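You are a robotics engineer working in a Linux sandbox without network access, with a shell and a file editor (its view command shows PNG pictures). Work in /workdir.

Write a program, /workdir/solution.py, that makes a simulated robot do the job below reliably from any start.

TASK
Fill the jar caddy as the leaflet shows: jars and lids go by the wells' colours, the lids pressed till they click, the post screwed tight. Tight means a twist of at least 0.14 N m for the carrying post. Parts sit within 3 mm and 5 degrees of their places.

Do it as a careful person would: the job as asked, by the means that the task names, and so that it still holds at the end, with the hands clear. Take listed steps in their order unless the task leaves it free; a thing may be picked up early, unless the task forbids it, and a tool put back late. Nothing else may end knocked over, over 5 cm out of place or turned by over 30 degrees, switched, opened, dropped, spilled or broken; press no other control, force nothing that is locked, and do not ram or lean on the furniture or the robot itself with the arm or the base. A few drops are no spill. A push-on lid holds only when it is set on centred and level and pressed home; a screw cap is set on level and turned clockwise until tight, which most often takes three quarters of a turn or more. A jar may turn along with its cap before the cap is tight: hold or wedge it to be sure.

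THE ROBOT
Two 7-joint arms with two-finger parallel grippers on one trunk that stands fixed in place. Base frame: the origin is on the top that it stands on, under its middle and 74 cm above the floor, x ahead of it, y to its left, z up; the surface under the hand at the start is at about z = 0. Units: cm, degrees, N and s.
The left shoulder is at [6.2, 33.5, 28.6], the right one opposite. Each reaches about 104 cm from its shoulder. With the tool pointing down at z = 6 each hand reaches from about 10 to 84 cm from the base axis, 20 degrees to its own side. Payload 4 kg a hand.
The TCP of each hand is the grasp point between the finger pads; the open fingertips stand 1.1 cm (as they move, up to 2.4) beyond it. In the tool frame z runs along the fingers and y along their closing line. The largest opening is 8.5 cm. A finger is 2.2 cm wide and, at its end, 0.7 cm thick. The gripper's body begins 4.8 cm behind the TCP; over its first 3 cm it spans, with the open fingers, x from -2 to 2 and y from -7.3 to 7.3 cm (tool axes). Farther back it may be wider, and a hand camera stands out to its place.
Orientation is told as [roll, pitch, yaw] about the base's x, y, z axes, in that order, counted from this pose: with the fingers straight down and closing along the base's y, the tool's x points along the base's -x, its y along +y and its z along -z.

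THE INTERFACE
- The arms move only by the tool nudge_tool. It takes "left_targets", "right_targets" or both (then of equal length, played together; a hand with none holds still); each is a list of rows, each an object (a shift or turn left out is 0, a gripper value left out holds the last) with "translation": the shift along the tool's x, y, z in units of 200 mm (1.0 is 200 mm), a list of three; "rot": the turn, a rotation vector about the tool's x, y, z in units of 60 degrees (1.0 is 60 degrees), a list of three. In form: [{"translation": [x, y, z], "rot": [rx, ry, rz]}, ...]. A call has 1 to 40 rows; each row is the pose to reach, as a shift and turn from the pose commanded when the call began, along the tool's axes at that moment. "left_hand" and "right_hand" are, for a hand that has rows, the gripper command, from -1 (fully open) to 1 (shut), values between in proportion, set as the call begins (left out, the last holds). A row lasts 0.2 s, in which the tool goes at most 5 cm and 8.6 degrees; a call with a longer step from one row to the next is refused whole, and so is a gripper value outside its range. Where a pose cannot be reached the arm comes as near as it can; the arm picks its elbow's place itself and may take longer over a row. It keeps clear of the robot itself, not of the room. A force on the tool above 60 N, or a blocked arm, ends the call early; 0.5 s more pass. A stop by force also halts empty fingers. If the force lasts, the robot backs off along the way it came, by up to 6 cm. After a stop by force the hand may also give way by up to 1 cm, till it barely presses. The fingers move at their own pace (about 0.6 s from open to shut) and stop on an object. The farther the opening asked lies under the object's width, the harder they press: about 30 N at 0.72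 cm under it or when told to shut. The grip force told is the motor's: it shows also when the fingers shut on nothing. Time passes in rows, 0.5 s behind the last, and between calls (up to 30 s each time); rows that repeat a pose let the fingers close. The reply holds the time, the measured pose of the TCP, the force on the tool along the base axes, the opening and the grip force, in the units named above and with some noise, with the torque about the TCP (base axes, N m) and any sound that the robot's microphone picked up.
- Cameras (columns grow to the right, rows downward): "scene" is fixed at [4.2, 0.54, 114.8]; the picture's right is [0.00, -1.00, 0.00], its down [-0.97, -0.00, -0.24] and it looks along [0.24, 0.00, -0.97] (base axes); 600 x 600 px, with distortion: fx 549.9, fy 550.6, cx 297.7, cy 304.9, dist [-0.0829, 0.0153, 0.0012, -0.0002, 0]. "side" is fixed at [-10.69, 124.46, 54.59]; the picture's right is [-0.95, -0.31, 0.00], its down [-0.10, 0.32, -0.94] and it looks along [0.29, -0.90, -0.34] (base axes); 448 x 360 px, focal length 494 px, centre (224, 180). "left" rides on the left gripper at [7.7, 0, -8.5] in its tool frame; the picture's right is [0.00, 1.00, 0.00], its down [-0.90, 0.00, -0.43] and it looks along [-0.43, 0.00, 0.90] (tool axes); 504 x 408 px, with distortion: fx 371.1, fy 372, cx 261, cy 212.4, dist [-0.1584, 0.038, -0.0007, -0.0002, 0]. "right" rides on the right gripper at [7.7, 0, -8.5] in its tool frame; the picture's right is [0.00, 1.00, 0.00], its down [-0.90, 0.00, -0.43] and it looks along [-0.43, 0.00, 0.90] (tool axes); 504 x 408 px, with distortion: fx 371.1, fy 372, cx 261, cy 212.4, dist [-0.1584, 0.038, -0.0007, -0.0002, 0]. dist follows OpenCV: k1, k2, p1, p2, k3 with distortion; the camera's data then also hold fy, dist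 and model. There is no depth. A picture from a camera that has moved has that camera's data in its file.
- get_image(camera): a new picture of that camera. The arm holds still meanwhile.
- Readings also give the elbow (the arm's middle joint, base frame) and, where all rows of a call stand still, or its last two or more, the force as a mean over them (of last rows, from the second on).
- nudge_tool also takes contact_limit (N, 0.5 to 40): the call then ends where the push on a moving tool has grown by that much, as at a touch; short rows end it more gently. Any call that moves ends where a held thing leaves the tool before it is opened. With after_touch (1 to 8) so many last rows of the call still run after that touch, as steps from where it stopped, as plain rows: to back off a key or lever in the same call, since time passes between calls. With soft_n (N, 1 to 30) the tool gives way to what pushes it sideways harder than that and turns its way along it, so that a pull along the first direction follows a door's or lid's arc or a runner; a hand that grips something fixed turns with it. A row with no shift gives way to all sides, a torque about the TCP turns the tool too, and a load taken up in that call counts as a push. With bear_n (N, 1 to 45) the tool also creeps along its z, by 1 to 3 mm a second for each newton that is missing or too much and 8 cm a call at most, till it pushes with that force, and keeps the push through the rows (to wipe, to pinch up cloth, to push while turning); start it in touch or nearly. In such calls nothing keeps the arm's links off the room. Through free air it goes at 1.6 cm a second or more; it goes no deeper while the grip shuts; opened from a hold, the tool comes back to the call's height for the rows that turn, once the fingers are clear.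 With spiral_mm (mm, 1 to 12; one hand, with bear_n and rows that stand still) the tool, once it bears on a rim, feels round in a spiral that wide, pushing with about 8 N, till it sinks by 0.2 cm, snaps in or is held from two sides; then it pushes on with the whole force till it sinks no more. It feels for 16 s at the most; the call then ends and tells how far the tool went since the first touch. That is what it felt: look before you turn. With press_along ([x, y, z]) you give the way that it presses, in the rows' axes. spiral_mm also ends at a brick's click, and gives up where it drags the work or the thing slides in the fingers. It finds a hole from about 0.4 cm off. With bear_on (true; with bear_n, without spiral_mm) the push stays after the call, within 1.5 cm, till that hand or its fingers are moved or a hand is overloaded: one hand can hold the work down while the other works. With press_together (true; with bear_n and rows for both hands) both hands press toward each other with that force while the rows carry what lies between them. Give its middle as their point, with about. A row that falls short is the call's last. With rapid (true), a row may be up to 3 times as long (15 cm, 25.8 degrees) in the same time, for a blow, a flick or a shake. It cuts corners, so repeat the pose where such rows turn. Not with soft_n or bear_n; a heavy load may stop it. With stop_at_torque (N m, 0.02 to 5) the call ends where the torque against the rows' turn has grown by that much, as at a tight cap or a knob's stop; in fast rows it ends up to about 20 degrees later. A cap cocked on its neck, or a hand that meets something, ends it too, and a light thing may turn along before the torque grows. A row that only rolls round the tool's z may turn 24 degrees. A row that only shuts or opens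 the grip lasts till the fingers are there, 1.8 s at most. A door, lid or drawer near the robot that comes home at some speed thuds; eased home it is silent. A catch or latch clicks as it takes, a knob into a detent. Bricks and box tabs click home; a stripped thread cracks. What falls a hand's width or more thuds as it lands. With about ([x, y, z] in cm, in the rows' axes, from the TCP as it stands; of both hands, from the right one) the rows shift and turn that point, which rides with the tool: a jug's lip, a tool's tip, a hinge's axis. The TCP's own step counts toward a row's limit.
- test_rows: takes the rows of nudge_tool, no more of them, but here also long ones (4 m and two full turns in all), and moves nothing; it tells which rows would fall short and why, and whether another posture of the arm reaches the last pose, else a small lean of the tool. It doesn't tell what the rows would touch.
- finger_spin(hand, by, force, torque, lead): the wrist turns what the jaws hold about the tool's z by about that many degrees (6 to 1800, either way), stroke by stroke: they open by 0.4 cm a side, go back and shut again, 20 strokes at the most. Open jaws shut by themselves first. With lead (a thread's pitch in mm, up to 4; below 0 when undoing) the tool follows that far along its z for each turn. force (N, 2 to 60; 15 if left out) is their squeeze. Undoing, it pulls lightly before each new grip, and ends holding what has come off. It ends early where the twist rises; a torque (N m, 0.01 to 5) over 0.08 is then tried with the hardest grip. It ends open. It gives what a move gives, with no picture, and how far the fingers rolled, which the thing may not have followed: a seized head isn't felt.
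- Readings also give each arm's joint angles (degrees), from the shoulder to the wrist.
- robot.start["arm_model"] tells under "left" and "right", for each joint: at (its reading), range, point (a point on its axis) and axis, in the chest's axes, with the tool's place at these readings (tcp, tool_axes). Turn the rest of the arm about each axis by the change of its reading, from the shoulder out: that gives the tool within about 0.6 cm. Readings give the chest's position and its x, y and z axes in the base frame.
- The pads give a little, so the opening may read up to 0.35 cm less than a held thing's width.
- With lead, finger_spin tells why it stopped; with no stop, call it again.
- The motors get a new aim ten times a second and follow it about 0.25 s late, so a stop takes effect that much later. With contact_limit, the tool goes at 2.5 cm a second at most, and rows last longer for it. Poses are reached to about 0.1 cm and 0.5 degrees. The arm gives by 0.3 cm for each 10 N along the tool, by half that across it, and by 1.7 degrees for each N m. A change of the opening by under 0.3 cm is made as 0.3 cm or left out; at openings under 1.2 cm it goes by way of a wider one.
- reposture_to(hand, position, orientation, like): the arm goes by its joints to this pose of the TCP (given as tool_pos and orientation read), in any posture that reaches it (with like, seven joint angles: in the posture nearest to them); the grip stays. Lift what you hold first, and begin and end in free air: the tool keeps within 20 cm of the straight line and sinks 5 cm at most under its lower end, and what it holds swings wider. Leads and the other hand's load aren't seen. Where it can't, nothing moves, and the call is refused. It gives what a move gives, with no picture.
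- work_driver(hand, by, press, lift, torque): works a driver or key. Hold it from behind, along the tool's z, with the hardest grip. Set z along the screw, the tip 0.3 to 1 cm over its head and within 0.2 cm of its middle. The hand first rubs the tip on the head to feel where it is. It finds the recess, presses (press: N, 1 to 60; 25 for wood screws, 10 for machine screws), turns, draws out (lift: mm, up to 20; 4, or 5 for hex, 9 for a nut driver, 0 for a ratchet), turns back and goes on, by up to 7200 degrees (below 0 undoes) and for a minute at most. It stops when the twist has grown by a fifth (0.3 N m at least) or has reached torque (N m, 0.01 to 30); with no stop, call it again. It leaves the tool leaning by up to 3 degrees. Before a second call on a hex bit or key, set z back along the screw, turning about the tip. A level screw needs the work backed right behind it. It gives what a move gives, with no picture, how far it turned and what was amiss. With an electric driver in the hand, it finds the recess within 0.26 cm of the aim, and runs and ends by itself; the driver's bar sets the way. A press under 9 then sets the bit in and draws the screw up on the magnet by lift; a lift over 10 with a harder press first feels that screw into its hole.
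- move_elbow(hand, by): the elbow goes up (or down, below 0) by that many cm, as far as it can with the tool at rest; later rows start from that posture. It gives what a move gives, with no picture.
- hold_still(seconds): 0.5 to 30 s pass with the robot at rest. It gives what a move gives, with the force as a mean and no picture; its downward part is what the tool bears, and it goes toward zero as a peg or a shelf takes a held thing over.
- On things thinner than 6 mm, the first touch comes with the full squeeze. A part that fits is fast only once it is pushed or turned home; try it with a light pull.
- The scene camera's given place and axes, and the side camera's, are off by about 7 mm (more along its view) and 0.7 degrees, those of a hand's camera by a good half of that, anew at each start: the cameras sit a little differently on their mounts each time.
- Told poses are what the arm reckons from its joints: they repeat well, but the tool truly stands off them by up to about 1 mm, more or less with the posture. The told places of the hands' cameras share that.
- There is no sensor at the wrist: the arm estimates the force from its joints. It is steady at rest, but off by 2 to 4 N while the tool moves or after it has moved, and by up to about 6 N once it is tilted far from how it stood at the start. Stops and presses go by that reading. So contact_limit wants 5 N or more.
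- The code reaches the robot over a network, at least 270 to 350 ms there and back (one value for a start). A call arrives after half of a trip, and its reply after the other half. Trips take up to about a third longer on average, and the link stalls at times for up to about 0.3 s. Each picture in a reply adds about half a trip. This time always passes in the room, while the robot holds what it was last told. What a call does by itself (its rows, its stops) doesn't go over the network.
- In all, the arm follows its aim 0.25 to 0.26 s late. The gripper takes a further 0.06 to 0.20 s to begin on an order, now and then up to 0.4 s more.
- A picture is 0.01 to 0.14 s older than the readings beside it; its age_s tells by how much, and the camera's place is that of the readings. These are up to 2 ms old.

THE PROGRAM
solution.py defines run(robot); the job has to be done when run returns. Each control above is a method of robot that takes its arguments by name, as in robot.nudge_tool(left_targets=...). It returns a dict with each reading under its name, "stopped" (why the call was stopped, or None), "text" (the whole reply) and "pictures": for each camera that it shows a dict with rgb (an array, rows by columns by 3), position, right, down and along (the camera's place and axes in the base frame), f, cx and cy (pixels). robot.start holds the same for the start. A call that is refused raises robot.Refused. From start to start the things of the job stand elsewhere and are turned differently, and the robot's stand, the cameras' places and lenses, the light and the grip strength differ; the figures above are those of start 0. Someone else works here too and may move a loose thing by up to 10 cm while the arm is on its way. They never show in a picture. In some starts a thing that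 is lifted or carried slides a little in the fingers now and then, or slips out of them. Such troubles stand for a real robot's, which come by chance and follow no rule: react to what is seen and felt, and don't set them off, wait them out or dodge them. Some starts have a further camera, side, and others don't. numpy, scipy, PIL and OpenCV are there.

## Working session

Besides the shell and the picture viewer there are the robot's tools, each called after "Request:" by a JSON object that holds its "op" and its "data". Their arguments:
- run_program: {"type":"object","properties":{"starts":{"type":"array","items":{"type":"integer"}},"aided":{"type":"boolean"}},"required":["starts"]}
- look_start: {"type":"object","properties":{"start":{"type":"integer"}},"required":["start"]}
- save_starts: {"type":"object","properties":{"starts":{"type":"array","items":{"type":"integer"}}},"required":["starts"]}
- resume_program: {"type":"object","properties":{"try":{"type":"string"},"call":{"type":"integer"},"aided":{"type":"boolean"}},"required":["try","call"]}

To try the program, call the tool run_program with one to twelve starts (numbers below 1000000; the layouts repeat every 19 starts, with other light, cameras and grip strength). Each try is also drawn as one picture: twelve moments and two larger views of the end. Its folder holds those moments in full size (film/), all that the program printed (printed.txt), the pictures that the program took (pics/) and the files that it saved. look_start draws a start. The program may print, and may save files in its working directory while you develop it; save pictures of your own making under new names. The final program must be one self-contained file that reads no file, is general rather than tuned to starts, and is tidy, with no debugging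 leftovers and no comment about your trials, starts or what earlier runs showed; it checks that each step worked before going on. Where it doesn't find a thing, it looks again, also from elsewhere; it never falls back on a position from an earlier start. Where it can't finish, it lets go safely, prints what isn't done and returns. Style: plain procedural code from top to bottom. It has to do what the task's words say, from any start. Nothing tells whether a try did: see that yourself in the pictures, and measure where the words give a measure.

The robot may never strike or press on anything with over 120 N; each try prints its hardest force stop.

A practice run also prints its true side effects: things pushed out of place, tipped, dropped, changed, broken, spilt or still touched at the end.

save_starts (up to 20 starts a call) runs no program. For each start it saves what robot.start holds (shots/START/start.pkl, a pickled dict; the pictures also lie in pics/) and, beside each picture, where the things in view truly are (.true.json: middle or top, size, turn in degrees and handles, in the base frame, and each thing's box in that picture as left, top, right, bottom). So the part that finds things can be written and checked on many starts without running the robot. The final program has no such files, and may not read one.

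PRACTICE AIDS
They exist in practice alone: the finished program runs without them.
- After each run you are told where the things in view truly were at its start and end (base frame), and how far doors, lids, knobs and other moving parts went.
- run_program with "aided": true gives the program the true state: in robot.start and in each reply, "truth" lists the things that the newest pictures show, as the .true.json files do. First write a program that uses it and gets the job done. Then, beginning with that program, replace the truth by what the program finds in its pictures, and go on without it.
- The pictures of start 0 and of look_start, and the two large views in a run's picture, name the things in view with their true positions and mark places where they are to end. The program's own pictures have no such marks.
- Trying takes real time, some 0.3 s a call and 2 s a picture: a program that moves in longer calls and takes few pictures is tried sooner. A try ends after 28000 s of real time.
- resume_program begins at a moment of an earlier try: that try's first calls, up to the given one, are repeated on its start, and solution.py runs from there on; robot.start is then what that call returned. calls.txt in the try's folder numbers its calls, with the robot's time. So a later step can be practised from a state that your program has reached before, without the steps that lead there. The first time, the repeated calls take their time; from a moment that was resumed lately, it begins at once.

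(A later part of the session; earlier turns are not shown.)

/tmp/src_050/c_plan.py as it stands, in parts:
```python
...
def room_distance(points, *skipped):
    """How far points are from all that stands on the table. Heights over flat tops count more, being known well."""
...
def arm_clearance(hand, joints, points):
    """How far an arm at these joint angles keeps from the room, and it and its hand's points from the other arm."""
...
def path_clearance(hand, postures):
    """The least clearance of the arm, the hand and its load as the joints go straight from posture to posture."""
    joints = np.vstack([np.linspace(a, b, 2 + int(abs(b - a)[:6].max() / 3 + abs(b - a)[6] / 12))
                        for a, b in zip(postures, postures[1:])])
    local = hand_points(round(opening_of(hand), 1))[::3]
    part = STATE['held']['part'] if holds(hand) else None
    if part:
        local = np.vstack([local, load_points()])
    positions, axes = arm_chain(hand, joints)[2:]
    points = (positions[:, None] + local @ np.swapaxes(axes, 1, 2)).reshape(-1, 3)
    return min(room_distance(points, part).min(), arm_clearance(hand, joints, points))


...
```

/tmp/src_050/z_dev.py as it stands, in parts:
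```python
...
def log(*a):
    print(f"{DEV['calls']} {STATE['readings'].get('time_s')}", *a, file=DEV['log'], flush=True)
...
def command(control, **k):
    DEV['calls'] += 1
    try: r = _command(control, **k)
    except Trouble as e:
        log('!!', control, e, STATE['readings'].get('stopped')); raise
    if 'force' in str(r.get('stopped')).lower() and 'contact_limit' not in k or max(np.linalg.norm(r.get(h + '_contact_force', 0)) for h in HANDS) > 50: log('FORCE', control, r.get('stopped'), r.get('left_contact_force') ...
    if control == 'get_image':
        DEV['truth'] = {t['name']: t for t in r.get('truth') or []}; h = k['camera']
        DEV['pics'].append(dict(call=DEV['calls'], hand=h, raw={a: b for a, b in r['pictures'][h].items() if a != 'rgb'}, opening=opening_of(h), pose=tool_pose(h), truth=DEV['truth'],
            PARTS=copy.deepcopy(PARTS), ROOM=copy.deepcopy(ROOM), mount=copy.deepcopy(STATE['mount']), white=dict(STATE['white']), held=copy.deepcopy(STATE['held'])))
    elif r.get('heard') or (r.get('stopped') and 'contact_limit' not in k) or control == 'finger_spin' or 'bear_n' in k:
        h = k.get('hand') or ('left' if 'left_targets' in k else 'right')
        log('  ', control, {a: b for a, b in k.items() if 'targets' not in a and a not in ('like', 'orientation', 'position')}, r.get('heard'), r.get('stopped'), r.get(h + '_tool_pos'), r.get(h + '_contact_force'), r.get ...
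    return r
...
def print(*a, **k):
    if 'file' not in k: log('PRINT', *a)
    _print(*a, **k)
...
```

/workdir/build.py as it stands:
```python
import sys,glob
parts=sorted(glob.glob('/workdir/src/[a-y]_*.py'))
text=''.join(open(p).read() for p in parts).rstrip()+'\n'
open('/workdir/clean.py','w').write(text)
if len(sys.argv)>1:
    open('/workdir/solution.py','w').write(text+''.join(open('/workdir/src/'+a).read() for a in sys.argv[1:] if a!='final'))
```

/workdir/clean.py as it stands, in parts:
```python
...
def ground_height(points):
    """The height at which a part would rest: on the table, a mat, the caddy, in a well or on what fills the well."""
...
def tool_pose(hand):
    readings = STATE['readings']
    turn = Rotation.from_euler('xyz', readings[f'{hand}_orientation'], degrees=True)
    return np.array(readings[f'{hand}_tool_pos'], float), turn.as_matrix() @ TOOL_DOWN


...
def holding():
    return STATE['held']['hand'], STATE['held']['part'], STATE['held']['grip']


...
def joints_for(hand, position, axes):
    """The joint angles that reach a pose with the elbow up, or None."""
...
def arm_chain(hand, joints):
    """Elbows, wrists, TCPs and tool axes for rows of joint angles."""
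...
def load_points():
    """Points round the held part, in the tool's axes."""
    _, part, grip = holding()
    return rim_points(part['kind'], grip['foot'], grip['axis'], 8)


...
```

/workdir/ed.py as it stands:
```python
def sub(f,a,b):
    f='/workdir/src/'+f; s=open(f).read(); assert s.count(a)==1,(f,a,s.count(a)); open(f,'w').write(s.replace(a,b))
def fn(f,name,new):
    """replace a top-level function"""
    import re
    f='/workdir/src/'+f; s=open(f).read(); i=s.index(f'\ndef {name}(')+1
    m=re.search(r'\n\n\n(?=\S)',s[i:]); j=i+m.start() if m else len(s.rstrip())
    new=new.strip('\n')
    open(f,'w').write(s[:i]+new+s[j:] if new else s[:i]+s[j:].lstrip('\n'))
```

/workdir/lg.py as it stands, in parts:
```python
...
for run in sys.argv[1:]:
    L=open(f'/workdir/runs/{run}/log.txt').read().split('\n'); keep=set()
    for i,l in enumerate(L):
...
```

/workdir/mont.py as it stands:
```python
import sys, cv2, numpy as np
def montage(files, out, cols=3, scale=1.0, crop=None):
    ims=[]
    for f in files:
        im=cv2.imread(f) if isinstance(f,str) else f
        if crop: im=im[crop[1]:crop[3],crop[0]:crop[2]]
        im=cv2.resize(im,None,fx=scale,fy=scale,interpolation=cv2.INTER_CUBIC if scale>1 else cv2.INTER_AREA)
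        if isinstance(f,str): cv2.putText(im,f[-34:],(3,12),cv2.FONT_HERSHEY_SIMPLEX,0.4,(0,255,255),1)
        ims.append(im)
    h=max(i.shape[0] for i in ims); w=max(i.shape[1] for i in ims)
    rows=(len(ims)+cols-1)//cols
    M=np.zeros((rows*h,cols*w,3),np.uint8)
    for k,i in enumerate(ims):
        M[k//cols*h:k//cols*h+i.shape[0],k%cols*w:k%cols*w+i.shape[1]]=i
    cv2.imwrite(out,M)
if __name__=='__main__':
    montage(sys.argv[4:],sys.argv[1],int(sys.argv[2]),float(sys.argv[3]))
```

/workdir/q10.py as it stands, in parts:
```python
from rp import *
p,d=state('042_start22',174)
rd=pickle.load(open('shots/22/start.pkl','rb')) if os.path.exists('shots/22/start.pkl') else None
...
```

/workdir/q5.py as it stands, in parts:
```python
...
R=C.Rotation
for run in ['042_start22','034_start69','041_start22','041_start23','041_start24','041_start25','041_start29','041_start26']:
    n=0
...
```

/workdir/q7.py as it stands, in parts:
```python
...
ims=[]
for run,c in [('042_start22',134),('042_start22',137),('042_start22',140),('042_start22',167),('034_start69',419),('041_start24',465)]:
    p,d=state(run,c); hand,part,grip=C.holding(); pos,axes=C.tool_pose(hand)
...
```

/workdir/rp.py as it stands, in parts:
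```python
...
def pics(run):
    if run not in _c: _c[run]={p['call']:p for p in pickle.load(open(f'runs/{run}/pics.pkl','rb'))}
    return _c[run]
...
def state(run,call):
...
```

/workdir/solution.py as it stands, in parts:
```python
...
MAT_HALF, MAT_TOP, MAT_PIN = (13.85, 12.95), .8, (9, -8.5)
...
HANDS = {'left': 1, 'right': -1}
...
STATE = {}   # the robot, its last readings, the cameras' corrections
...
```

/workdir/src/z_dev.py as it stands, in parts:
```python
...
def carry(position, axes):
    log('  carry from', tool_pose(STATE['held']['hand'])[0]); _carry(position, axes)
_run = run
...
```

View /workdir/v/a.png

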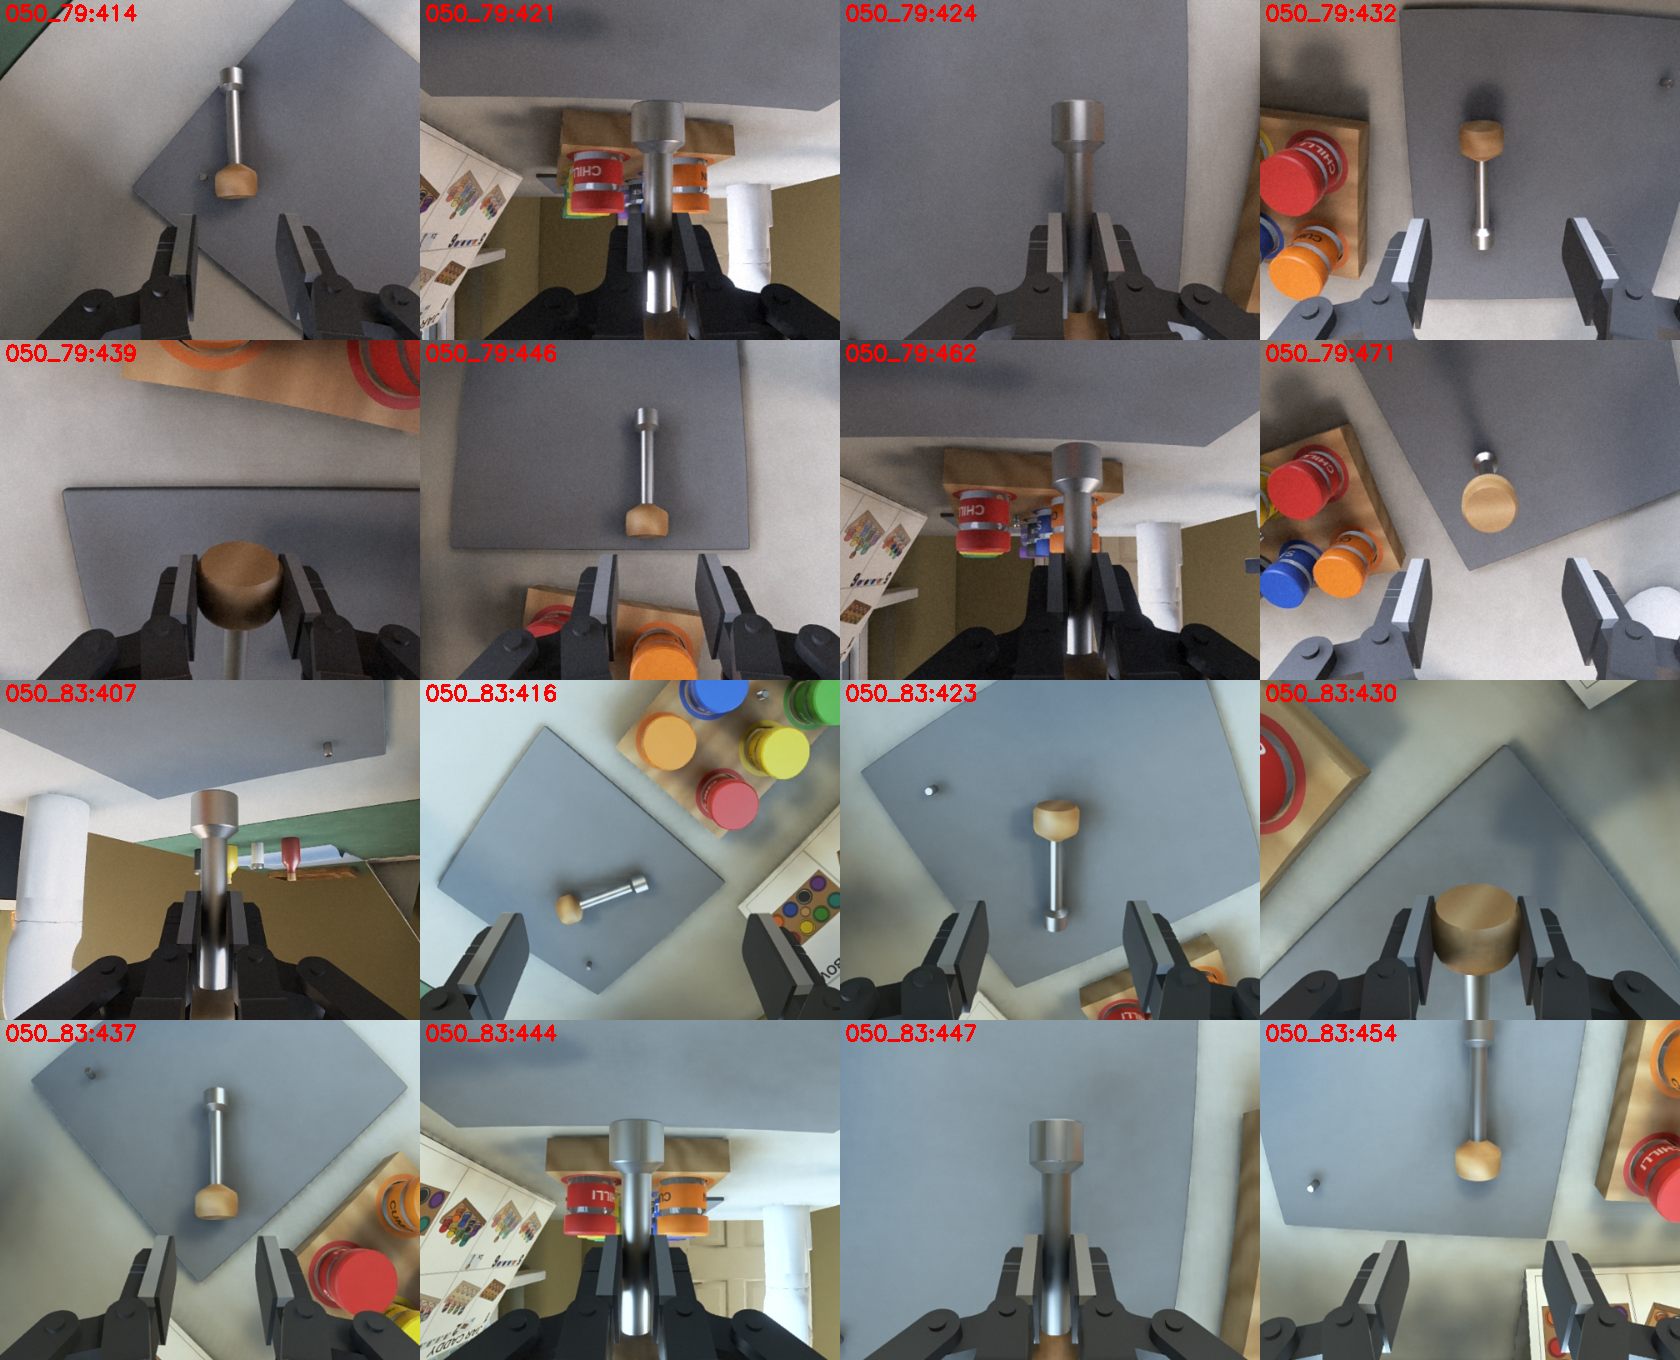

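```bash
cd /workdir; cat > q13.py <<'E'
from rp import *
import re
for run in ['042_start22','046_start22','047_start22','048_start22','049_start22','034_start69','041_start22','041_start23','041_start24','041_start25','041_start29','041_start26']:
    P=pics(run); cs=list(P); L=open(f'runs/{run}/log.txt').read().split('\n')
    for i,c in enumerate(cs):
        d=P[c]; h=d['held']
        if not h or h['part']['kind']!='post' or h['grip']['lean']!=-55 or i==0 or P[cs[i-1]]['held']: continue
        p,d=state(run,c); hand,part,grip=C.holding(); pos,axes=C.tool_pose(hand)
        a0=P[cs[i-1]]['pose'][1]
        seg=[l for l in L if l and l.split()[0].isdigit() and cs[i-1]<int(l.split()[0])<=c]
        p0=np.array([float(x) for x in re.search(r'\[(.*)\]',[l for l in seg if 'carry from' in l][0])[1].split()])
        low=pos[2]+(C.load_points()@axes[2]).min()
        p0[2]=max(p0[2],low-(C.load_points()@a0[2]).min())
        j0,j1=C.joints_for(hand,p0,a0),C.joints_for(hand,pos,axes)
        ps,ax=C.arm_chain(hand,np.linspace(j0,j1,40))[2:]
        pts=ps[:,None]+C.load_points()@np.swapaxes(ax,1,2)
        gap=(pts[...,2]-C.ground_height(pts)).min(1)
        print(run,c,hand,'low',round(low,1),'min gap',gap.min().round(2),'at',gap.argmin(),'dj',(j1-j0).round(0),'refused' if any('refused' in l for l in seg) else '',[l.split('held')[1][:40] for l in seg if 'held z' in l])
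E
python q13.py
```

```text
042_start22 134 right low 4.3 min gap 0.66 at 20 dj [ -32.   -1.    0.   25.   70.   -4. -145.]  [' z 10.7 [-5.83  0.    3.88] 40.7 w 1.2 ']
042_start22 167 right low 10.3 min gap 7.02 at 15 dj [  7.  11.   0.   8.  25.  15. 151.] refused [' z 16.7 [0.08 0.   0.06] 0.0 w 1.2 ']
046_start22 72 right low 4.4 min gap 1.44 at 29 dj [ -73.    5.    0.   11.   80.    7. -149.] refused [' z 10.8 [0.03 0.   0.07] 0.5 w 1.16 ']
047_start22 48 right low 4.3 min gap 1.81 at 26 dj [ -35.    6.    0.    1.   36.   13. -153.]  [' z 10.7 [0.04 0.   0.09] 0.5 w 1.16 ']
048_start22 40 left low 4.3 min gap 2.68 at 30 dj [  13.    1.    0.   11.  -32.    0. -161.]  [' z 10.7 [-0.02  0.    0.06] 0.7 w 1.16 ']
049_start22 40 left low 4.3 min gap 2.66 at 30 dj [  13.    1.    0.   10.  -32.    0. -162.]  [' z 10.7 [0.04 0.   0.06] 0.4 w 1.2 ']
034_start69 419 right low 4.3 min gap 2.54 at 30 dj [-21.   3.   0.  12.  23.   6. 180.]  [' z 10.7 [0.12 0.   0.18] 0.4 w 1.21 ']
041_start22 867 right low 4.3 min gap 1.88 at 29 dj [ -51.    6.    0.   12.   71.    5. -158.] refused [' z 10.7 [0.04 0.   0.06] 0.2 w 1.2 ']
041_start23 576 right low 4.2 min gap 1.64 at 26 dj [ -37.    4.    0.    6.   39.   10. -151.]  [' z 10.6 [ 0.01  0.   -0.06] 0.3 w 1.16 ']
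041_start24 524 right low 4.2 min gap 1.47 at 21 dj [ -56.    0.    0.   28.   68.   -6. -161.] refused [' z 10.6 [-0.    0.    0.09] 0.4 w 1.19 ']
041_start25 610 right low 4.4 min gap 2.87 at 31 dj [  30.    3.    0.   21.  -42.   -1. -171.] refused [' z 10.8 [0.07 0.   0.15] 0.5 w 1.22 ']
041_start29 492 right low 4.3 min gap 2.5 at 30 dj [-16.   7.   0.  -2.  15.  16. 183.]  [' z 10.7 [0. 0. 0.] 0.0 w 1.21 ']
041_start29 538 right low 4.3 min gap 2.49 at 30 dj [-17.   9.   0.  -8.  14.  20. 183.]  [' z 10.6 [0. 0. 0.] 0.0 w 1.21 ']
041_start26 893 left low 10.3 min gap 1.78 at 18 dj [ 36. -15.   0.  48. -76.   5. -23.]  [' z 16.7 [0.05 0.   0.02] 0.0 w 1.21 ']
041_start26 976 right low 11.8 min gap 11.61 at 34 dj [-43. -14.   0.  49.  60. -23. 188.] refused [' z 18.2 [-0.01  0.    0.05] 0.3 w 1.21 ']
```

```bash
cd /workdir; cp solution.py /tmp/solution_050.py; python - <<'E'
from ed import *
sub('c_plan.py',"""    return min(room_distance(points, part).min(), arm_clearance(hand, joints, points))
""","""    return min(room_distance(points, part).min(), points[:, 2].min() - MAT_TOP - .5,
               arm_clearance(hand, joints, points))
""")
s=open('src/z_dev.py').read()
s=s.replace("        log('!!', control, e, STATE['readings'].get('stopped')); raise","        log('!!', control, e, STATE['readings'].get('stopped'), *[(STATE['readings'].get(h + '_tool_pos'), STATE['readings'].get(h + '_contact_force')) for h in HANDS if 'slipped' in str(e)]); raise")
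open('src/z_dev.py','w').write(s)
E
python build.py z_dev.py
```

```text
(no output)
```

Request:
{"op": "run_program", "data": {"starts": [79,80,83,86,88], "aided": true}}

```text
start 79: the program ran to its end; ended at 1265 s after 469 calls; force stops 0; side effects: none; picture: runs/051_start79/film.png
truly, at the start (base frame, cm): jar caddy middle [37.0, 3.2, 2.3], turned -99.0 degrees; caper jar middle [40.4, 41.2, 3.8], turned -111.0 degrees; pistachio jar middle [46.1, 33.2, 3.8], turned -91.0 degrees; lemon zest jar middle [25.9, 40.1, 3.8], turned 57.0 degrees; chilli jar middle [37.7, 23.2, 3.8], turned -93.0 degrees; garlic jar middle [12.5, 20.2, 3.0], turned 105.0 degrees; pepper jar middle [47.3, 23.5, 3.8], turned -10.0 degrees; salt jar middle [33.2, 33.2, 3.8], turned 117.0 degrees; cumin jar middle [21.1, 15.6, 2.1], turned 163.0 degrees; teal lid middle [32.7, -40.6, 1.5], turned -138.0 degrees; green lid middle [21.1, -39.1, 1.2], turned 20.0 degrees; yellow lid middle [47.4, -26.1, 1.6], turned -32.0 degrees; red lid middle [19.4, -16.4, 0.8], turned -87.0 degrees; purple lid middle [43.5, -17.2, 1.6], turned -75.0 degrees; black lid middle [36.1, -15.4, 1.6], turned -92.0 degrees; blue lid middle [21.2, -30.1, 1.2], turned -60.0 degrees
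truly, at the end (base frame, cm): jar caddy middle [37.0, 3.2, 2.3], turned -99.0 degrees; caper jar middle [42.6, 12.0, 4.3], turned -142.0 degrees; pistachio jar middle [41.6, 5.6, 4.3], turned -152.0 degrees; lemon zest jar middle [40.6, -0.7, 4.3], turned 132.0 degrees; chilli jar middle [39.6, -7.0, 4.3], turned -138.0 degrees; garlic jar middle [34.5, 13.3, 4.3], turned 60.0 degrees; pepper jar middle [33.6, 7.0, 4.3], turned 4.0 degrees; salt jar middle [32.5, 0.7, 4.3], turned 103.0 degrees; cumin jar middle [31.5, -5.6, 4.3], turned 101.0 degrees; teal lid middle [42.6, 12.0, 7.1], turned -61.0 degrees; green lid middle [41.6, 5.6, 7.1], turned -79.0 degrees; yellow lid middle [40.6, -0.7, 7.1], turned -27.0 degrees; red lid middle [39.6, -7.0, 7.1], turned -117.0 degrees; purple lid middle [34.5, 13.3, 7.1], turned -45.0 degrees; black lid middle [33.6, 7.0, 7.1], turned -78.0 degrees; blue lid middle [32.5, 0.7, 7.1], turned -22.0 degrees
the fingers didn't get hold of the yellow lid
The caddy is filled.

start 80: the program ran to its end; ended at 1385 s after 515 calls; force stops 0; side effects: none; picture: runs/051_start80/film.png
truly, at the start (base frame, cm): jar caddy middle [31.9, 2.5, 2.3], turned -75.0 degrees; caper jar middle [32.3, 38.1, 3.8], turned 94.0 degrees; pistachio jar middle [38.8, 30.9, 3.8], turned -162.0 degrees; lemon zest jar middle [22.9, 43.4, 3.8], turned 79.0 degrees; chilli jar middle [28.0, 21.4, 3.8], turned -83.0 degrees; garlic jar middle [4.1, 23.4, 3.0], turned -16.0 degrees; pepper jar middle [41.0, 23.7, 3.8], turned -90.0 degrees; salt jar middle [30.3, 30.8, 3.8], turned 23.0 degrees; cumin jar middle [18.7, 22.2, 3.8], turned 176.0 degrees; teal lid middle [31.9, -38.2, 1.6], turned 33.0 degrees; green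 lid middle [17.1, -39.1, 1.4], turned -44.0 degrees; yellow lid middle [40.9, -28.6, 1.6], turned 87.0 degrees; red lid middle [16.6, -22.0, 1.3], turned 11.0 degrees; purple lid middle [42.1, -18.8, 1.6], turned -108.0 degrees; black lid middle [33.3, -21.3, 1.6], turned -6.0 degrees; blue lid middle [22.9, -27.8, 1.6], turned 87.0 degrees
truly, at the end (base frame, cm): jar caddy middle [31.9, 2.5, 2.3], turned -75.0 degrees; caper jar middle [33.4, 12.9, 4.3], turned 19.0 degrees; pistachio jar middle [35.0, 6.7, 4.3], turned 129.0 degrees; lemon zest jar middle [36.7, 0.4, 4.3], turned -12.0 degrees; chilli jar middle [38.3, -5.8, 4.3], turned -100.0 degrees; garlic jar middle [25.5, 10.8, 4.3], turned 89.0 degrees; pepper jar middle [27.1, 4.6, 4.3], turned -121.0 degrees; salt jar middle [28.7, -1.6, 4.3], turned -52.0 degrees; cumin jar middle [30.4, -7.8, 4.3], turned 131.0 degrees; teal lid middle [33.4, 12.9, 7.1], turned 33.0 degrees; green lid middle [35.0, 6.7, 7.1], turned -108.0 degrees; yellow lid middle [36.7, 0.4, 7.1], turned 101.0 degrees; red lid middle [38.3, -5.8, 7.1], turned 122.0 degrees; purple lid middle [25.5, 10.8, 7.1], turned -65.0 degrees; black lid middle [27.1, 4.6, 7.1], turned 54.0 degrees; blue lid middle [28.7, -1.6, 7.1], turned -2.0 degrees
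the fingers didn't get hold of the red jar
the yellow jar slipped out
the green jar slipped out
there is no free way
The caddy is filled.

start 83: the program ran to its end; ended at 1201 s after 456 calls; force stops 0; side effects: none; picture: runs/051_start83/film.png
truly, at the start (base frame, cm): jar caddy middle [37.7, 2.9, 2.3], turned -92.0 degrees; caper jar middle [34.7, 40.7, 3.8], turned -13.0 degrees; pistachio jar middle [48.6, 29.6, 3.8], turned -72.0 degrees; lemon zest jar middle [15.4, 41.1, 3.0], turned 157.0 degrees; chilli jar middle [37.0, 23.7, 3.8], turned -90.0 degrees; garlic jar middle [23.8, 33.4, 3.8], turned -122.0 degrees; pepper jar middle [42.7, 23.1, 3.8], turned -85.0 degrees; salt jar middle [37.0, 32.2, 3.8], turned -90.0 degrees; cumin jar middle [27.4, 20.8, 3.8], turned -37.0 degrees; teal lid middle [34.4, -40.3, 1.4], turned 176.0 degrees; green lid middle [19.6, -34.0, 1.3], turned -138.0 degrees; yellow lid middle [47.2, -27.8, 1.6], turned 42.0 degrees; red lid middle [24.3, -13.9, 1.6], turned 70.0 degrees; purple lid middle [40.0, -22.0, 1.6], turned -163.0 degrees; black lid middle [35.9, -14.8, 1.6], turned -85.0 degrees; blue lid middle [20.3, -25.1, 1.3], turned 56.0 degrees
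truly, at the end (base frame, cm): jar caddy middle [37.7, 2.9, 2.3], turned -92.0 degrees; caper jar middle [42.2, 12.3, 4.3], turned -59.0 degrees; pistachio jar middle [42.0, 5.9, 4.3], turned -70.0 degrees; lemon zest jar middle [41.7, -0.6, 4.3], turned -171.0 degrees; chilli jar middle [41.5, -6.9, 4.3], turned -60.0 degrees; garlic jar middle [34.0, 12.7, 4.3], turned -77.0 degrees; pepper jar middle [33.8, 6.3, 4.3], turned -99.0 degrees; salt jar middle [33.5, -0.2, 4.3], turned -115.0 degrees; cumin jar middle [33.3, -6.5, 4.3], turned 38.0 degrees; teal lid middle [42.2, 12.3, 7.1], turned -98.0 degrees; green lid middle [42.0, 5.9, 7.1], turned 103.0 degrees; yellow lid middle [41.7, -0.6, 7.1], turned 43.0 degrees; red lid middle [41.5, -6.9, 7.1], turned 85.0 degrees; purple lid middle [34.0, 12.7, 7.1], turned -118.0 degrees; black lid middle [33.8, 6.3, 7.1], turned -70.0 degrees; blue lid middle [33.5, -0.2, 7.1], turned 97.0 degrees
The caddy is filled.

start 86: the program ran to its end; ended at 1322 s after 489 calls; force stops 0; side effects: none; picture: runs/051_start86/film.png
truly, at the start (base frame, cm): jar caddy middle [35.8, 8.9, 2.3], turned 16.0 degrees; caper jar middle [42.0, 45.0, 3.8], turned -176.0 degrees; pistachio jar middle [47.9, 39.3, 3.8], turned -43.0 degrees; lemon zest jar middle [16.3, 40.3, 2.1], turned -97.0 degrees; chilli jar middle [37.1, 25.5, 3.8], turned 104.0 degrees; garlic jar middle [23.5, 39.4, 3.8], turned 122.0 degrees; pepper jar middle [46.1, 30.9, 3.8], turned 78.0 degrees; salt jar middle [34.9, 37.2, 3.8], turned -102.0 degrees; cumin jar middle [22.3, 31.1, 3.8], turned -160.0 degrees; teal lid middle [36.5, -32.1, 1.6], turned 86.0 degrees; green lid middle [26.4, -34.7, 1.6], turned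 -131.0 degrees; yellow lid middle [46.1, -24.2, 1.6], turned 86.0 degrees; red lid middle [23.5, -9.9, 1.3], turned 20.0 degrees; purple lid middle [46.9, -12.4, 1.6], turned 28.0 degrees; black lid middle [37.7, -11.6, 1.6], turned -152.0 degrees; blue lid middle [22.6, -24.5, 1.5], turned 100.0 degrees
truly, at the end (base frame, cm): jar caddy middle [35.8, 9.0, 2.3], turned 17.0 degrees; caper jar middle [25.5, 10.1, 4.3], turned 132.0 degrees; pistachio jar middle [31.7, 11.9, 4.3], turned -103.0 degrees; lemon zest jar middle [37.8, 13.8, 4.3], turned -127.0 degrees; chilli jar middle [43.9, 15.6, 4.3], turned 88.0 degrees; garlic jar middle [27.9, 2.4, 4.3], turned -42.0 degrees; pepper jar middle [34.0, 4.2, 4.3], turned 33.0 degrees; salt jar middle [40.1, 6.0, 4.3], turned 163.0 degrees; cumin jar middle [46.3, 7.9, 4.3], turned 51.0 degrees; teal lid middle [25.5, 10.1, 7.1], turned 176.0 degrees; green lid middle [31.7, 11.9, 7.1], turned -43.0 degrees; yellow lid middle [37.8, 13.8, 7.1], turned 161.0 degrees; red lid middle [43.9, 15.6, 7.1], turned 52.0 degrees; purple lid middle [27.9, 2.4, 7.1], turned 58.0 degrees; black lid middle [34.0, 4.2, 7.1], turned -137.0 degrees; blue lid middle [40.1, 6.0, 7.1], turned 134.0 degrees
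the post slipped out
The caddy is filled.

start 88: the program ran to its end; ended at 1392 s after 526 calls; force stops 0; side effects: none; picture: runs/051_start88/film.png
truly, at the start (base frame, cm): jar caddy middle [32.2, 9.0, 2.3], turned -9.0 degrees; caper jar middle [29.0, 51.2, 3.8], turned 10.0 degrees; pistachio jar middle [40.7, 41.3, 3.8], turned -2.0 degrees; lemon zest jar middle [8.3, 43.4, 3.0], turned 69.0 degrees; chilli jar middle [32.0, 33.7, 3.8], turned -90.0 degrees; garlic jar middle [23.0, 42.2, 3.8], turned -90.0 degrees; pepper jar middle [42.7, 23.2, 2.1], turned -174.0 degrees; salt jar middle [29.3, 42.8, 3.8], turned -89.0 degrees; cumin jar middle [20.3, 32.8, 3.8], turned 131.0 degrees; teal lid middle [32.2, -26.1, 1.6], turned 92.0 degrees; green lid middle [16.9, -28.6, 1.3], turned 12.0 degrees; yellow lid middle [40.9, -17.3, 1.6], turned 92.0 degrees; red lid middle [21.2, -5.4, 1.6], turned 172.0 degrees; purple lid middle [43.2, -9.4, 1.6], turned 23.0 degrees; black lid middle [31.6, -9.1, 1.6], turned 92.0 degrees; blue lid middle [22.9, -17.9, 1.6], turned 92.0 degrees
truly, at the end (base frame, cm): jar caddy middle [32.2, 9.0, 2.3], turned -9.0 degrees; caper jar middle [23.4, 14.5, 4.3], turned -67.0 degrees; pistachio jar middle [29.7, 13.5, 4.3], turned -17.0 degrees; lemon zest jar middle [36.1, 12.5, 4.3], turned -156.0 degrees; chilli jar middle [42.4, 11.4, 4.3], turned 180.0 degrees; garlic jar middle [22.1, 6.6, 4.3], turned -131.0 degrees; pepper jar middle [28.4, 5.6, 4.3], turned -12.0 degrees; salt jar middle [34.7, 4.5, 4.3], turned -34.0 degrees; cumin jar middle [41.1, 3.5, 4.3], turned 85.0 degrees; teal lid middle [23.4, 14.5, 7.1], turned -73.0 degrees; green lid middle [29.7, 13.5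, 7.1], turned -40.0 degrees; yellow lid middle [36.1, 12.5, 7.1], turned 119.0 degrees; red lid middle [42.4, 11.4, 7.1], turned -143.0 degrees; purple lid middle [22.1, 6.6, 7.1], turned 25.0 degrees; black lid middle [28.4, 5.6, 7.1], turned 107.0 degrees; blue lid middle [34.7, 4.5, 7.1], turned 122.0 degrees
the blue jar slipped out
the black jar slipped out
The caddy is filled.
```

```bash
cd /workdir; for s in 79 80 83 86 88; do echo == $s; grep -B4 -A3 "!!.*slipped\|TRAVEL" runs/051_start$s/log.txt | cut -c1-260; done; grep -h -A4 "PLAN post.*-55" runs/051_*/log.txt | grep "held\|PLAN" | cut -c1-150
```

```text
== 79
== 80
81 243.2 PLAN yellow jar left -22 final from [22.92 43.44  0.8 ] [0. 0. 1.] room 2.2/6.4 1.1
86 254.2   track yellow jar 1.05 [-0.02  0.02  0.  ] err [-0.    0.06  0.  ] tilt 0/0
90 262.5   carry from [23.18 43.7   5.68]
91 264.1   LOST yellow jar [22.99 43.49 13.22]
91 264.1 !! nudge_tool the yellow jar slipped out stopped in row 3 (left hand): the held thing left the tool; the commanded pose is now the measured one ([23.25, 43.75, 14.65], [1.1, 0.9, 0.2]) ([30.01, -54.99, 31.97], [3.9, -1.6, 1.1])
91 264.1 PRINT the yellow jar slipped out
99 290.0   caddy 0.00 [0. 0. 0.]
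99 290.0   find [('yellow jar', array([23.24, 43.4 ,  0.8 ]))]
--
113 323.8 PLAN green jar left 0 final from [38.81 30.95  0.8 ] [0. 0. 1.] room 2.0/6.4 1.1
116 329.7   track green jar 0.99 [-0.01 -0.01  0.  ] err [0.   0.04 0.  ] tilt 0/0
120 337.9   carry from [38.77 30.94  5.45]
122 342.3   LOST green jar [35.46  7.46 11.76]
122 342.3 !! reposture_to the green jar slipped out stopped (left hand): the held thing left the tool; the commanded pose is now the measured one ([35.45, 7.46, 12.96], [0.5, 0.7, 0.5]) ([30.01, -55.0, 31.96], [3.9, -1.6, 0.6])
122 342.3 PRINT the green jar slipped out
130 369.5   caddy 0.94 [ 0.04 -0.02  0.01]
130 369.5   find [('green jar', array([36.01,  7.98,  3.45]))]
--
224 607.2   held z 14.4 [0.   0.   0.01] 0.4 w 4.2 err [-0.05  0.    0.06] tilt 0/0
224 607.2   caddy 0.87 [ 0.03 -0.01  0.01]
226 615.8   feel 0.04 True [-0.2, 1.6, 1.0]
228 619.4 PLAN purple jar left -35 final from [ 4.12 23.4   0.  ] [0. 0. 1.] room 1.4/6.4 0.6
229 621.6 TRAVEL there is no free way left joints [-51.2  17.   -2.9 114.8   1.5  48.6  20.1] other [-35.    2.6  -8.1 101.6   0.4  75.8 -53. ] from [27.1   4.49 16.98] to [-2.38 16.94 17.  ] [-126.29   22.9     0.    119.75    5.35   72.1     5.66] w 6.36
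229 621.6 PRINT there is no free way
229 621.6 PLAN purple jar left -35 final from [ 4.12 23.4   0.  ] [0. 0. 1.] room 1.0/6.4 0.6
232 626.1   track purple jar 0.97 [ 0. -0.  0.] err [ 0.03 -0.    0.  ] tilt 0/0
== 83
== 86
395 972.2 PLAN post right 90 to [ 28.41 -16.59   1.95] [1.   0.   0.06] from [ 38.99 -35.98   1.9 ] [0.61 0.79 0.07] room 1.8/5.6 2.5
399 990.1   track post 1.15 [-0.03  0.06  0.  ] 
403 998.2   carry from [ 45.11 -28.09   4.  ]
404 999.7   LOST post [ 45.11 -28.04   6.09]
404 999.7 !! nudge_tool the post slipped out stopped in row 2 (right hand): the held thing left the tool; the commanded pose is now the measured one ([30.04, 54.98, 32.01], [0.3, -1.7, 0.0]) ([45.08, -28.08, 7.49], [-0.8, 1.0, -2.5])
404 999.7 PRINT the post slipped out
412 1025.1   caddy 0.00 [0. 0. 0.]
412 1025.1   find [('post', array([ 39.88, -35.9 ,   1.9 ]))]
== 88
122 346.0 PLAN blue jar left -12 final from [29.16 42.74  0.8 ] [0. 0. 1.] room 2.7/6.4 1.4
127 355.4   track blue jar 1.04 [0.02 0.02 0.  ] err [-0.12 -0.04  0.  ] tilt 0/0
131 363.5   carry from [29.47 42.88  5.64]
132 365.3   LOST blue jar [29.21 42.87 13.28]
132 365.3 !! nudge_tool the blue jar slipped out stopped in row 4 (left hand): the held thing left the tool; the commanded pose is now the measured one ([29.39, 42.93, 14.76], [-0.1, 0.9, -2.1]) ([29.99, -55.01, 31.96], [-0.4, 1.3, 0.3])
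132 365.3 PRINT the blue jar slipped out
140 391.9   caddy 0.09 [-0.06 -0.04  0.  ]
140 391.9   find [('blue jar', array([27.64, 44.58,  2.9 ]))]
--
220 566.5 PLAN black jar left -12 final from [35.58 33.6   0.8 ] [0. 0. 1.] room 7.5/6.4 1.3
223 572.0   track black jar 1.05 [-0.13  0.    0.  ] err [-0.04  0.01  0.  ] tilt 0/0
227 580.0   carry from [35.67 33.42  5.75]
228 581.5   LOST black jar [35.48 33.52 13.23]
228 581.5 !! nudge_tool the black jar slipped out stopped in row 3 (left hand): the held thing left the tool; the commanded pose is now the measured one ([35.64, 33.4, 14.71], [2.1, -2.1, -2.1]) ([29.99, -55.01, 31.95], [-0.2, 1.3, 0.4])
228 581.5 PRINT the black jar slipped out
236 607.4   caddy 0.91 [ 0.01 -0.03  0.03]
236 607.4   find [('black jar', array([35.18, 33.33,  0.8 ]))]
403 983.3 PLAN post right -55 to [ 37.   -20.92   0.8 ] [0. 0. 1.] from [ 37.6  -40.11   1.9 ] [0.76 0.64 0.07] room 1.4/3.4 5.6
414 1028.4   held z 12.2 [-0.07  0.    0.  ] 0.5 w 1.21 
441 1106.9 PLAN post right -55 to [ 35.5  -21.82   0.8 ] [0. 0. 1.] from [ 39.26 -37.98   1.93] [ 0.4  -0.92 -0.02] room 0.5/2.1 3.0
462 1151.2   held z 10.7 [0.07 0.   0.15] 0.9 w 1.16 
391 936.0 PLAN post right -55 to [ 35.5  -19.71   0.8 ] [0. 0. 1.] from [ 37.68 -25.21   1.95] [0.71 0.71 0.06] room 1.5/3.4 4.1
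401 967.8   held z 12.2 [-0.03  0.    0.1 ] 1.1 w 1.2 
426 1058.5 PLAN post right -55 to [ 31.   -16.59   0.8 ] [0. 0. 1.] from [ 28.45 -16.52   1.95] [1.   0.   0.06] room 1.4/3.4 3.3
436 1091.0   held z 10.7 [0. 0. 0.] 0.0 w 1.16 
450 1109.8 PLAN post right -55 to [ 32.5  -11.44   0.8 ] [0. 0. 1.] from [ 33.62 -28.76   1.9 ] [0.79 0.61 0.07] room 0.5/3.4 2.5
471 1156.7   held z 12.2 [-0.    0.   -0.01] 0.1 w 1.15 
```

```bash
cd /workdir; python - <<'E'
from ed import *
sub('c_plan.py',"""    return min(room_distance(points, part).min(), points[:, 2].min() - MAT_TOP - .5,
               arm_clearance(hand, joints, points))
""","""    over_mats = points[:, 2].min() - MAT_TOP - .5   # a swing may sag a little
    return min(room_distance(points, part).min(), over_mats, arm_clearance(hand, joints, points))
""")
E
python build.py final; awk 'length>120' solution.py; python -c "import solution; print('ok')"; wc -l solution.py; diff /tmp/solution_050.py solution.py; grep -n "open(\|pickle\|truth\|DEV\|import " solution.py; grep -n "#" solution.py | grep -v "# ------" | cut -c1-160
python - <<'E'
import ast,re
s=open('/workdir/solution.py').read(); t=ast.parse(s)
names=[n.name for n in t.body if isinstance(n,(ast.FunctionDef,ast.ClassDef))]
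for n in t.body:
    if isinstance(n,ast.Assign):
        names+=[x.id for tg in n.targets for x in ast.walk(tg) if isinstance(x,ast.Name)]
print('unused:',[n for n in names if len(re.findall(r'\b'+n+r'\b',s))<2])
E
rm -rf /tmp/src_052; cp -r src /tmp/src_052
```

```text
ok
1801 solution.py
986c986,987
<     return min(room_distance(points, part).min(), arm_clearance(hand, joints, points))
---
>     over_mats = points[:, 2].min() - MAT_TOP - .5   # a swing may sag a little
>     return min(room_distance(points, part).min(), over_mats, arm_clearance(hand, joints, points))
6:from functools import cache
8:import cv2
9:import numpy as np
10:from scipy.optimize import least_squares, linear_sum_assignment
11:from scipy.spatial.transform import Rotation
13:# The leaflet's order, for the jars and again for the lids.
16:# Hue, its spread, and the saturations between which a paint begins to count.
24:# solids: cylinders (from, to, radius) along the axis, for keeping clear.
25:# faces: cones (from, radius, to, radius, paint, weight), for recognising.
26:# rims: circles (station, radius, paint, side on which the body lies, what ends there).
27:# sides: cones (from, radius, to, radius, paint) whose flanks show as edges.
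28:# mark: the station of the patch of colour that catches the eye; heights: where that patch is sought.
29:# plain: the match that a part in plain sight reaches.
57:SEATS = {'jar': 1.3, 'lid': 6.35, 'post': 3.6}   # the height of a part's foot when it has been set in
58:ENTRIES = {'jar': 1.8, 'lid': .95, 'post': .9}   # how far a part sinks to there from where it meets the rim
59:CARRY_HEIGHTS = {'jar': 8.3, 'lid': 4.3, 'post': 4.3}   # the least height at which a part is carried
61:POST_PITCH_MM, POST_STROKE, POST_TWIST = 1.25, 120, .25   # the twist in N m
64:SILL_BEHIND, SILL_TOP, WALL_BEHIND = 14, 21, 20   # from the leaflet's foot
74:SLIDING = np.eye(6)[[0, 1, 5]]   # the shifts and the turn of a thing that stays on the ground
78:# By how much the fingers open wider than a part: to take it, to take it from a tight place, and to let go.
81:# Places of the left hand's camera with the hand's yaw and pitch; the right hand mirrors them.
87:STATE = {}   # the robot, its last readings, the cameras' corrections
88:ROOM = {}    # poses (x, y, yaw) of the caddy, the mats and the leaflet; the wells' colours
89:PARTS = {}   # the jars, the lids and the post, by name
803:    if part['kind'] == 'post' and part['last'] is not None:   # on the stud, its knob doesn't stand out by its colour
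931:    rods = [((0, 0, 0), (0, 0, 120), 5.3), ((2, 0, 8), (2, 0, 10), 6)]   # the scene camera's stand
986:    over_mats = points[:, 2].min() - MAT_TOP - .5   # a swing may sag a little
1012:    if kind != 'post':   # by its two ends
1453:        if part['misses'] % 2 == 0:   # what was seen there may not be the part at all
1483:    merits -= [.004 * angle_between(axis, part['axis']) for _, _, axis in matches]   # a mirrored pose looks alike
1577:            feel_down(hand, position + above * UP, axes, .3, 6)   # it hangs on the thread, so it is on after all
1635:    if tight and touched:   # it has jammed on the way down, so it is taken off again
unused: ['run']
```

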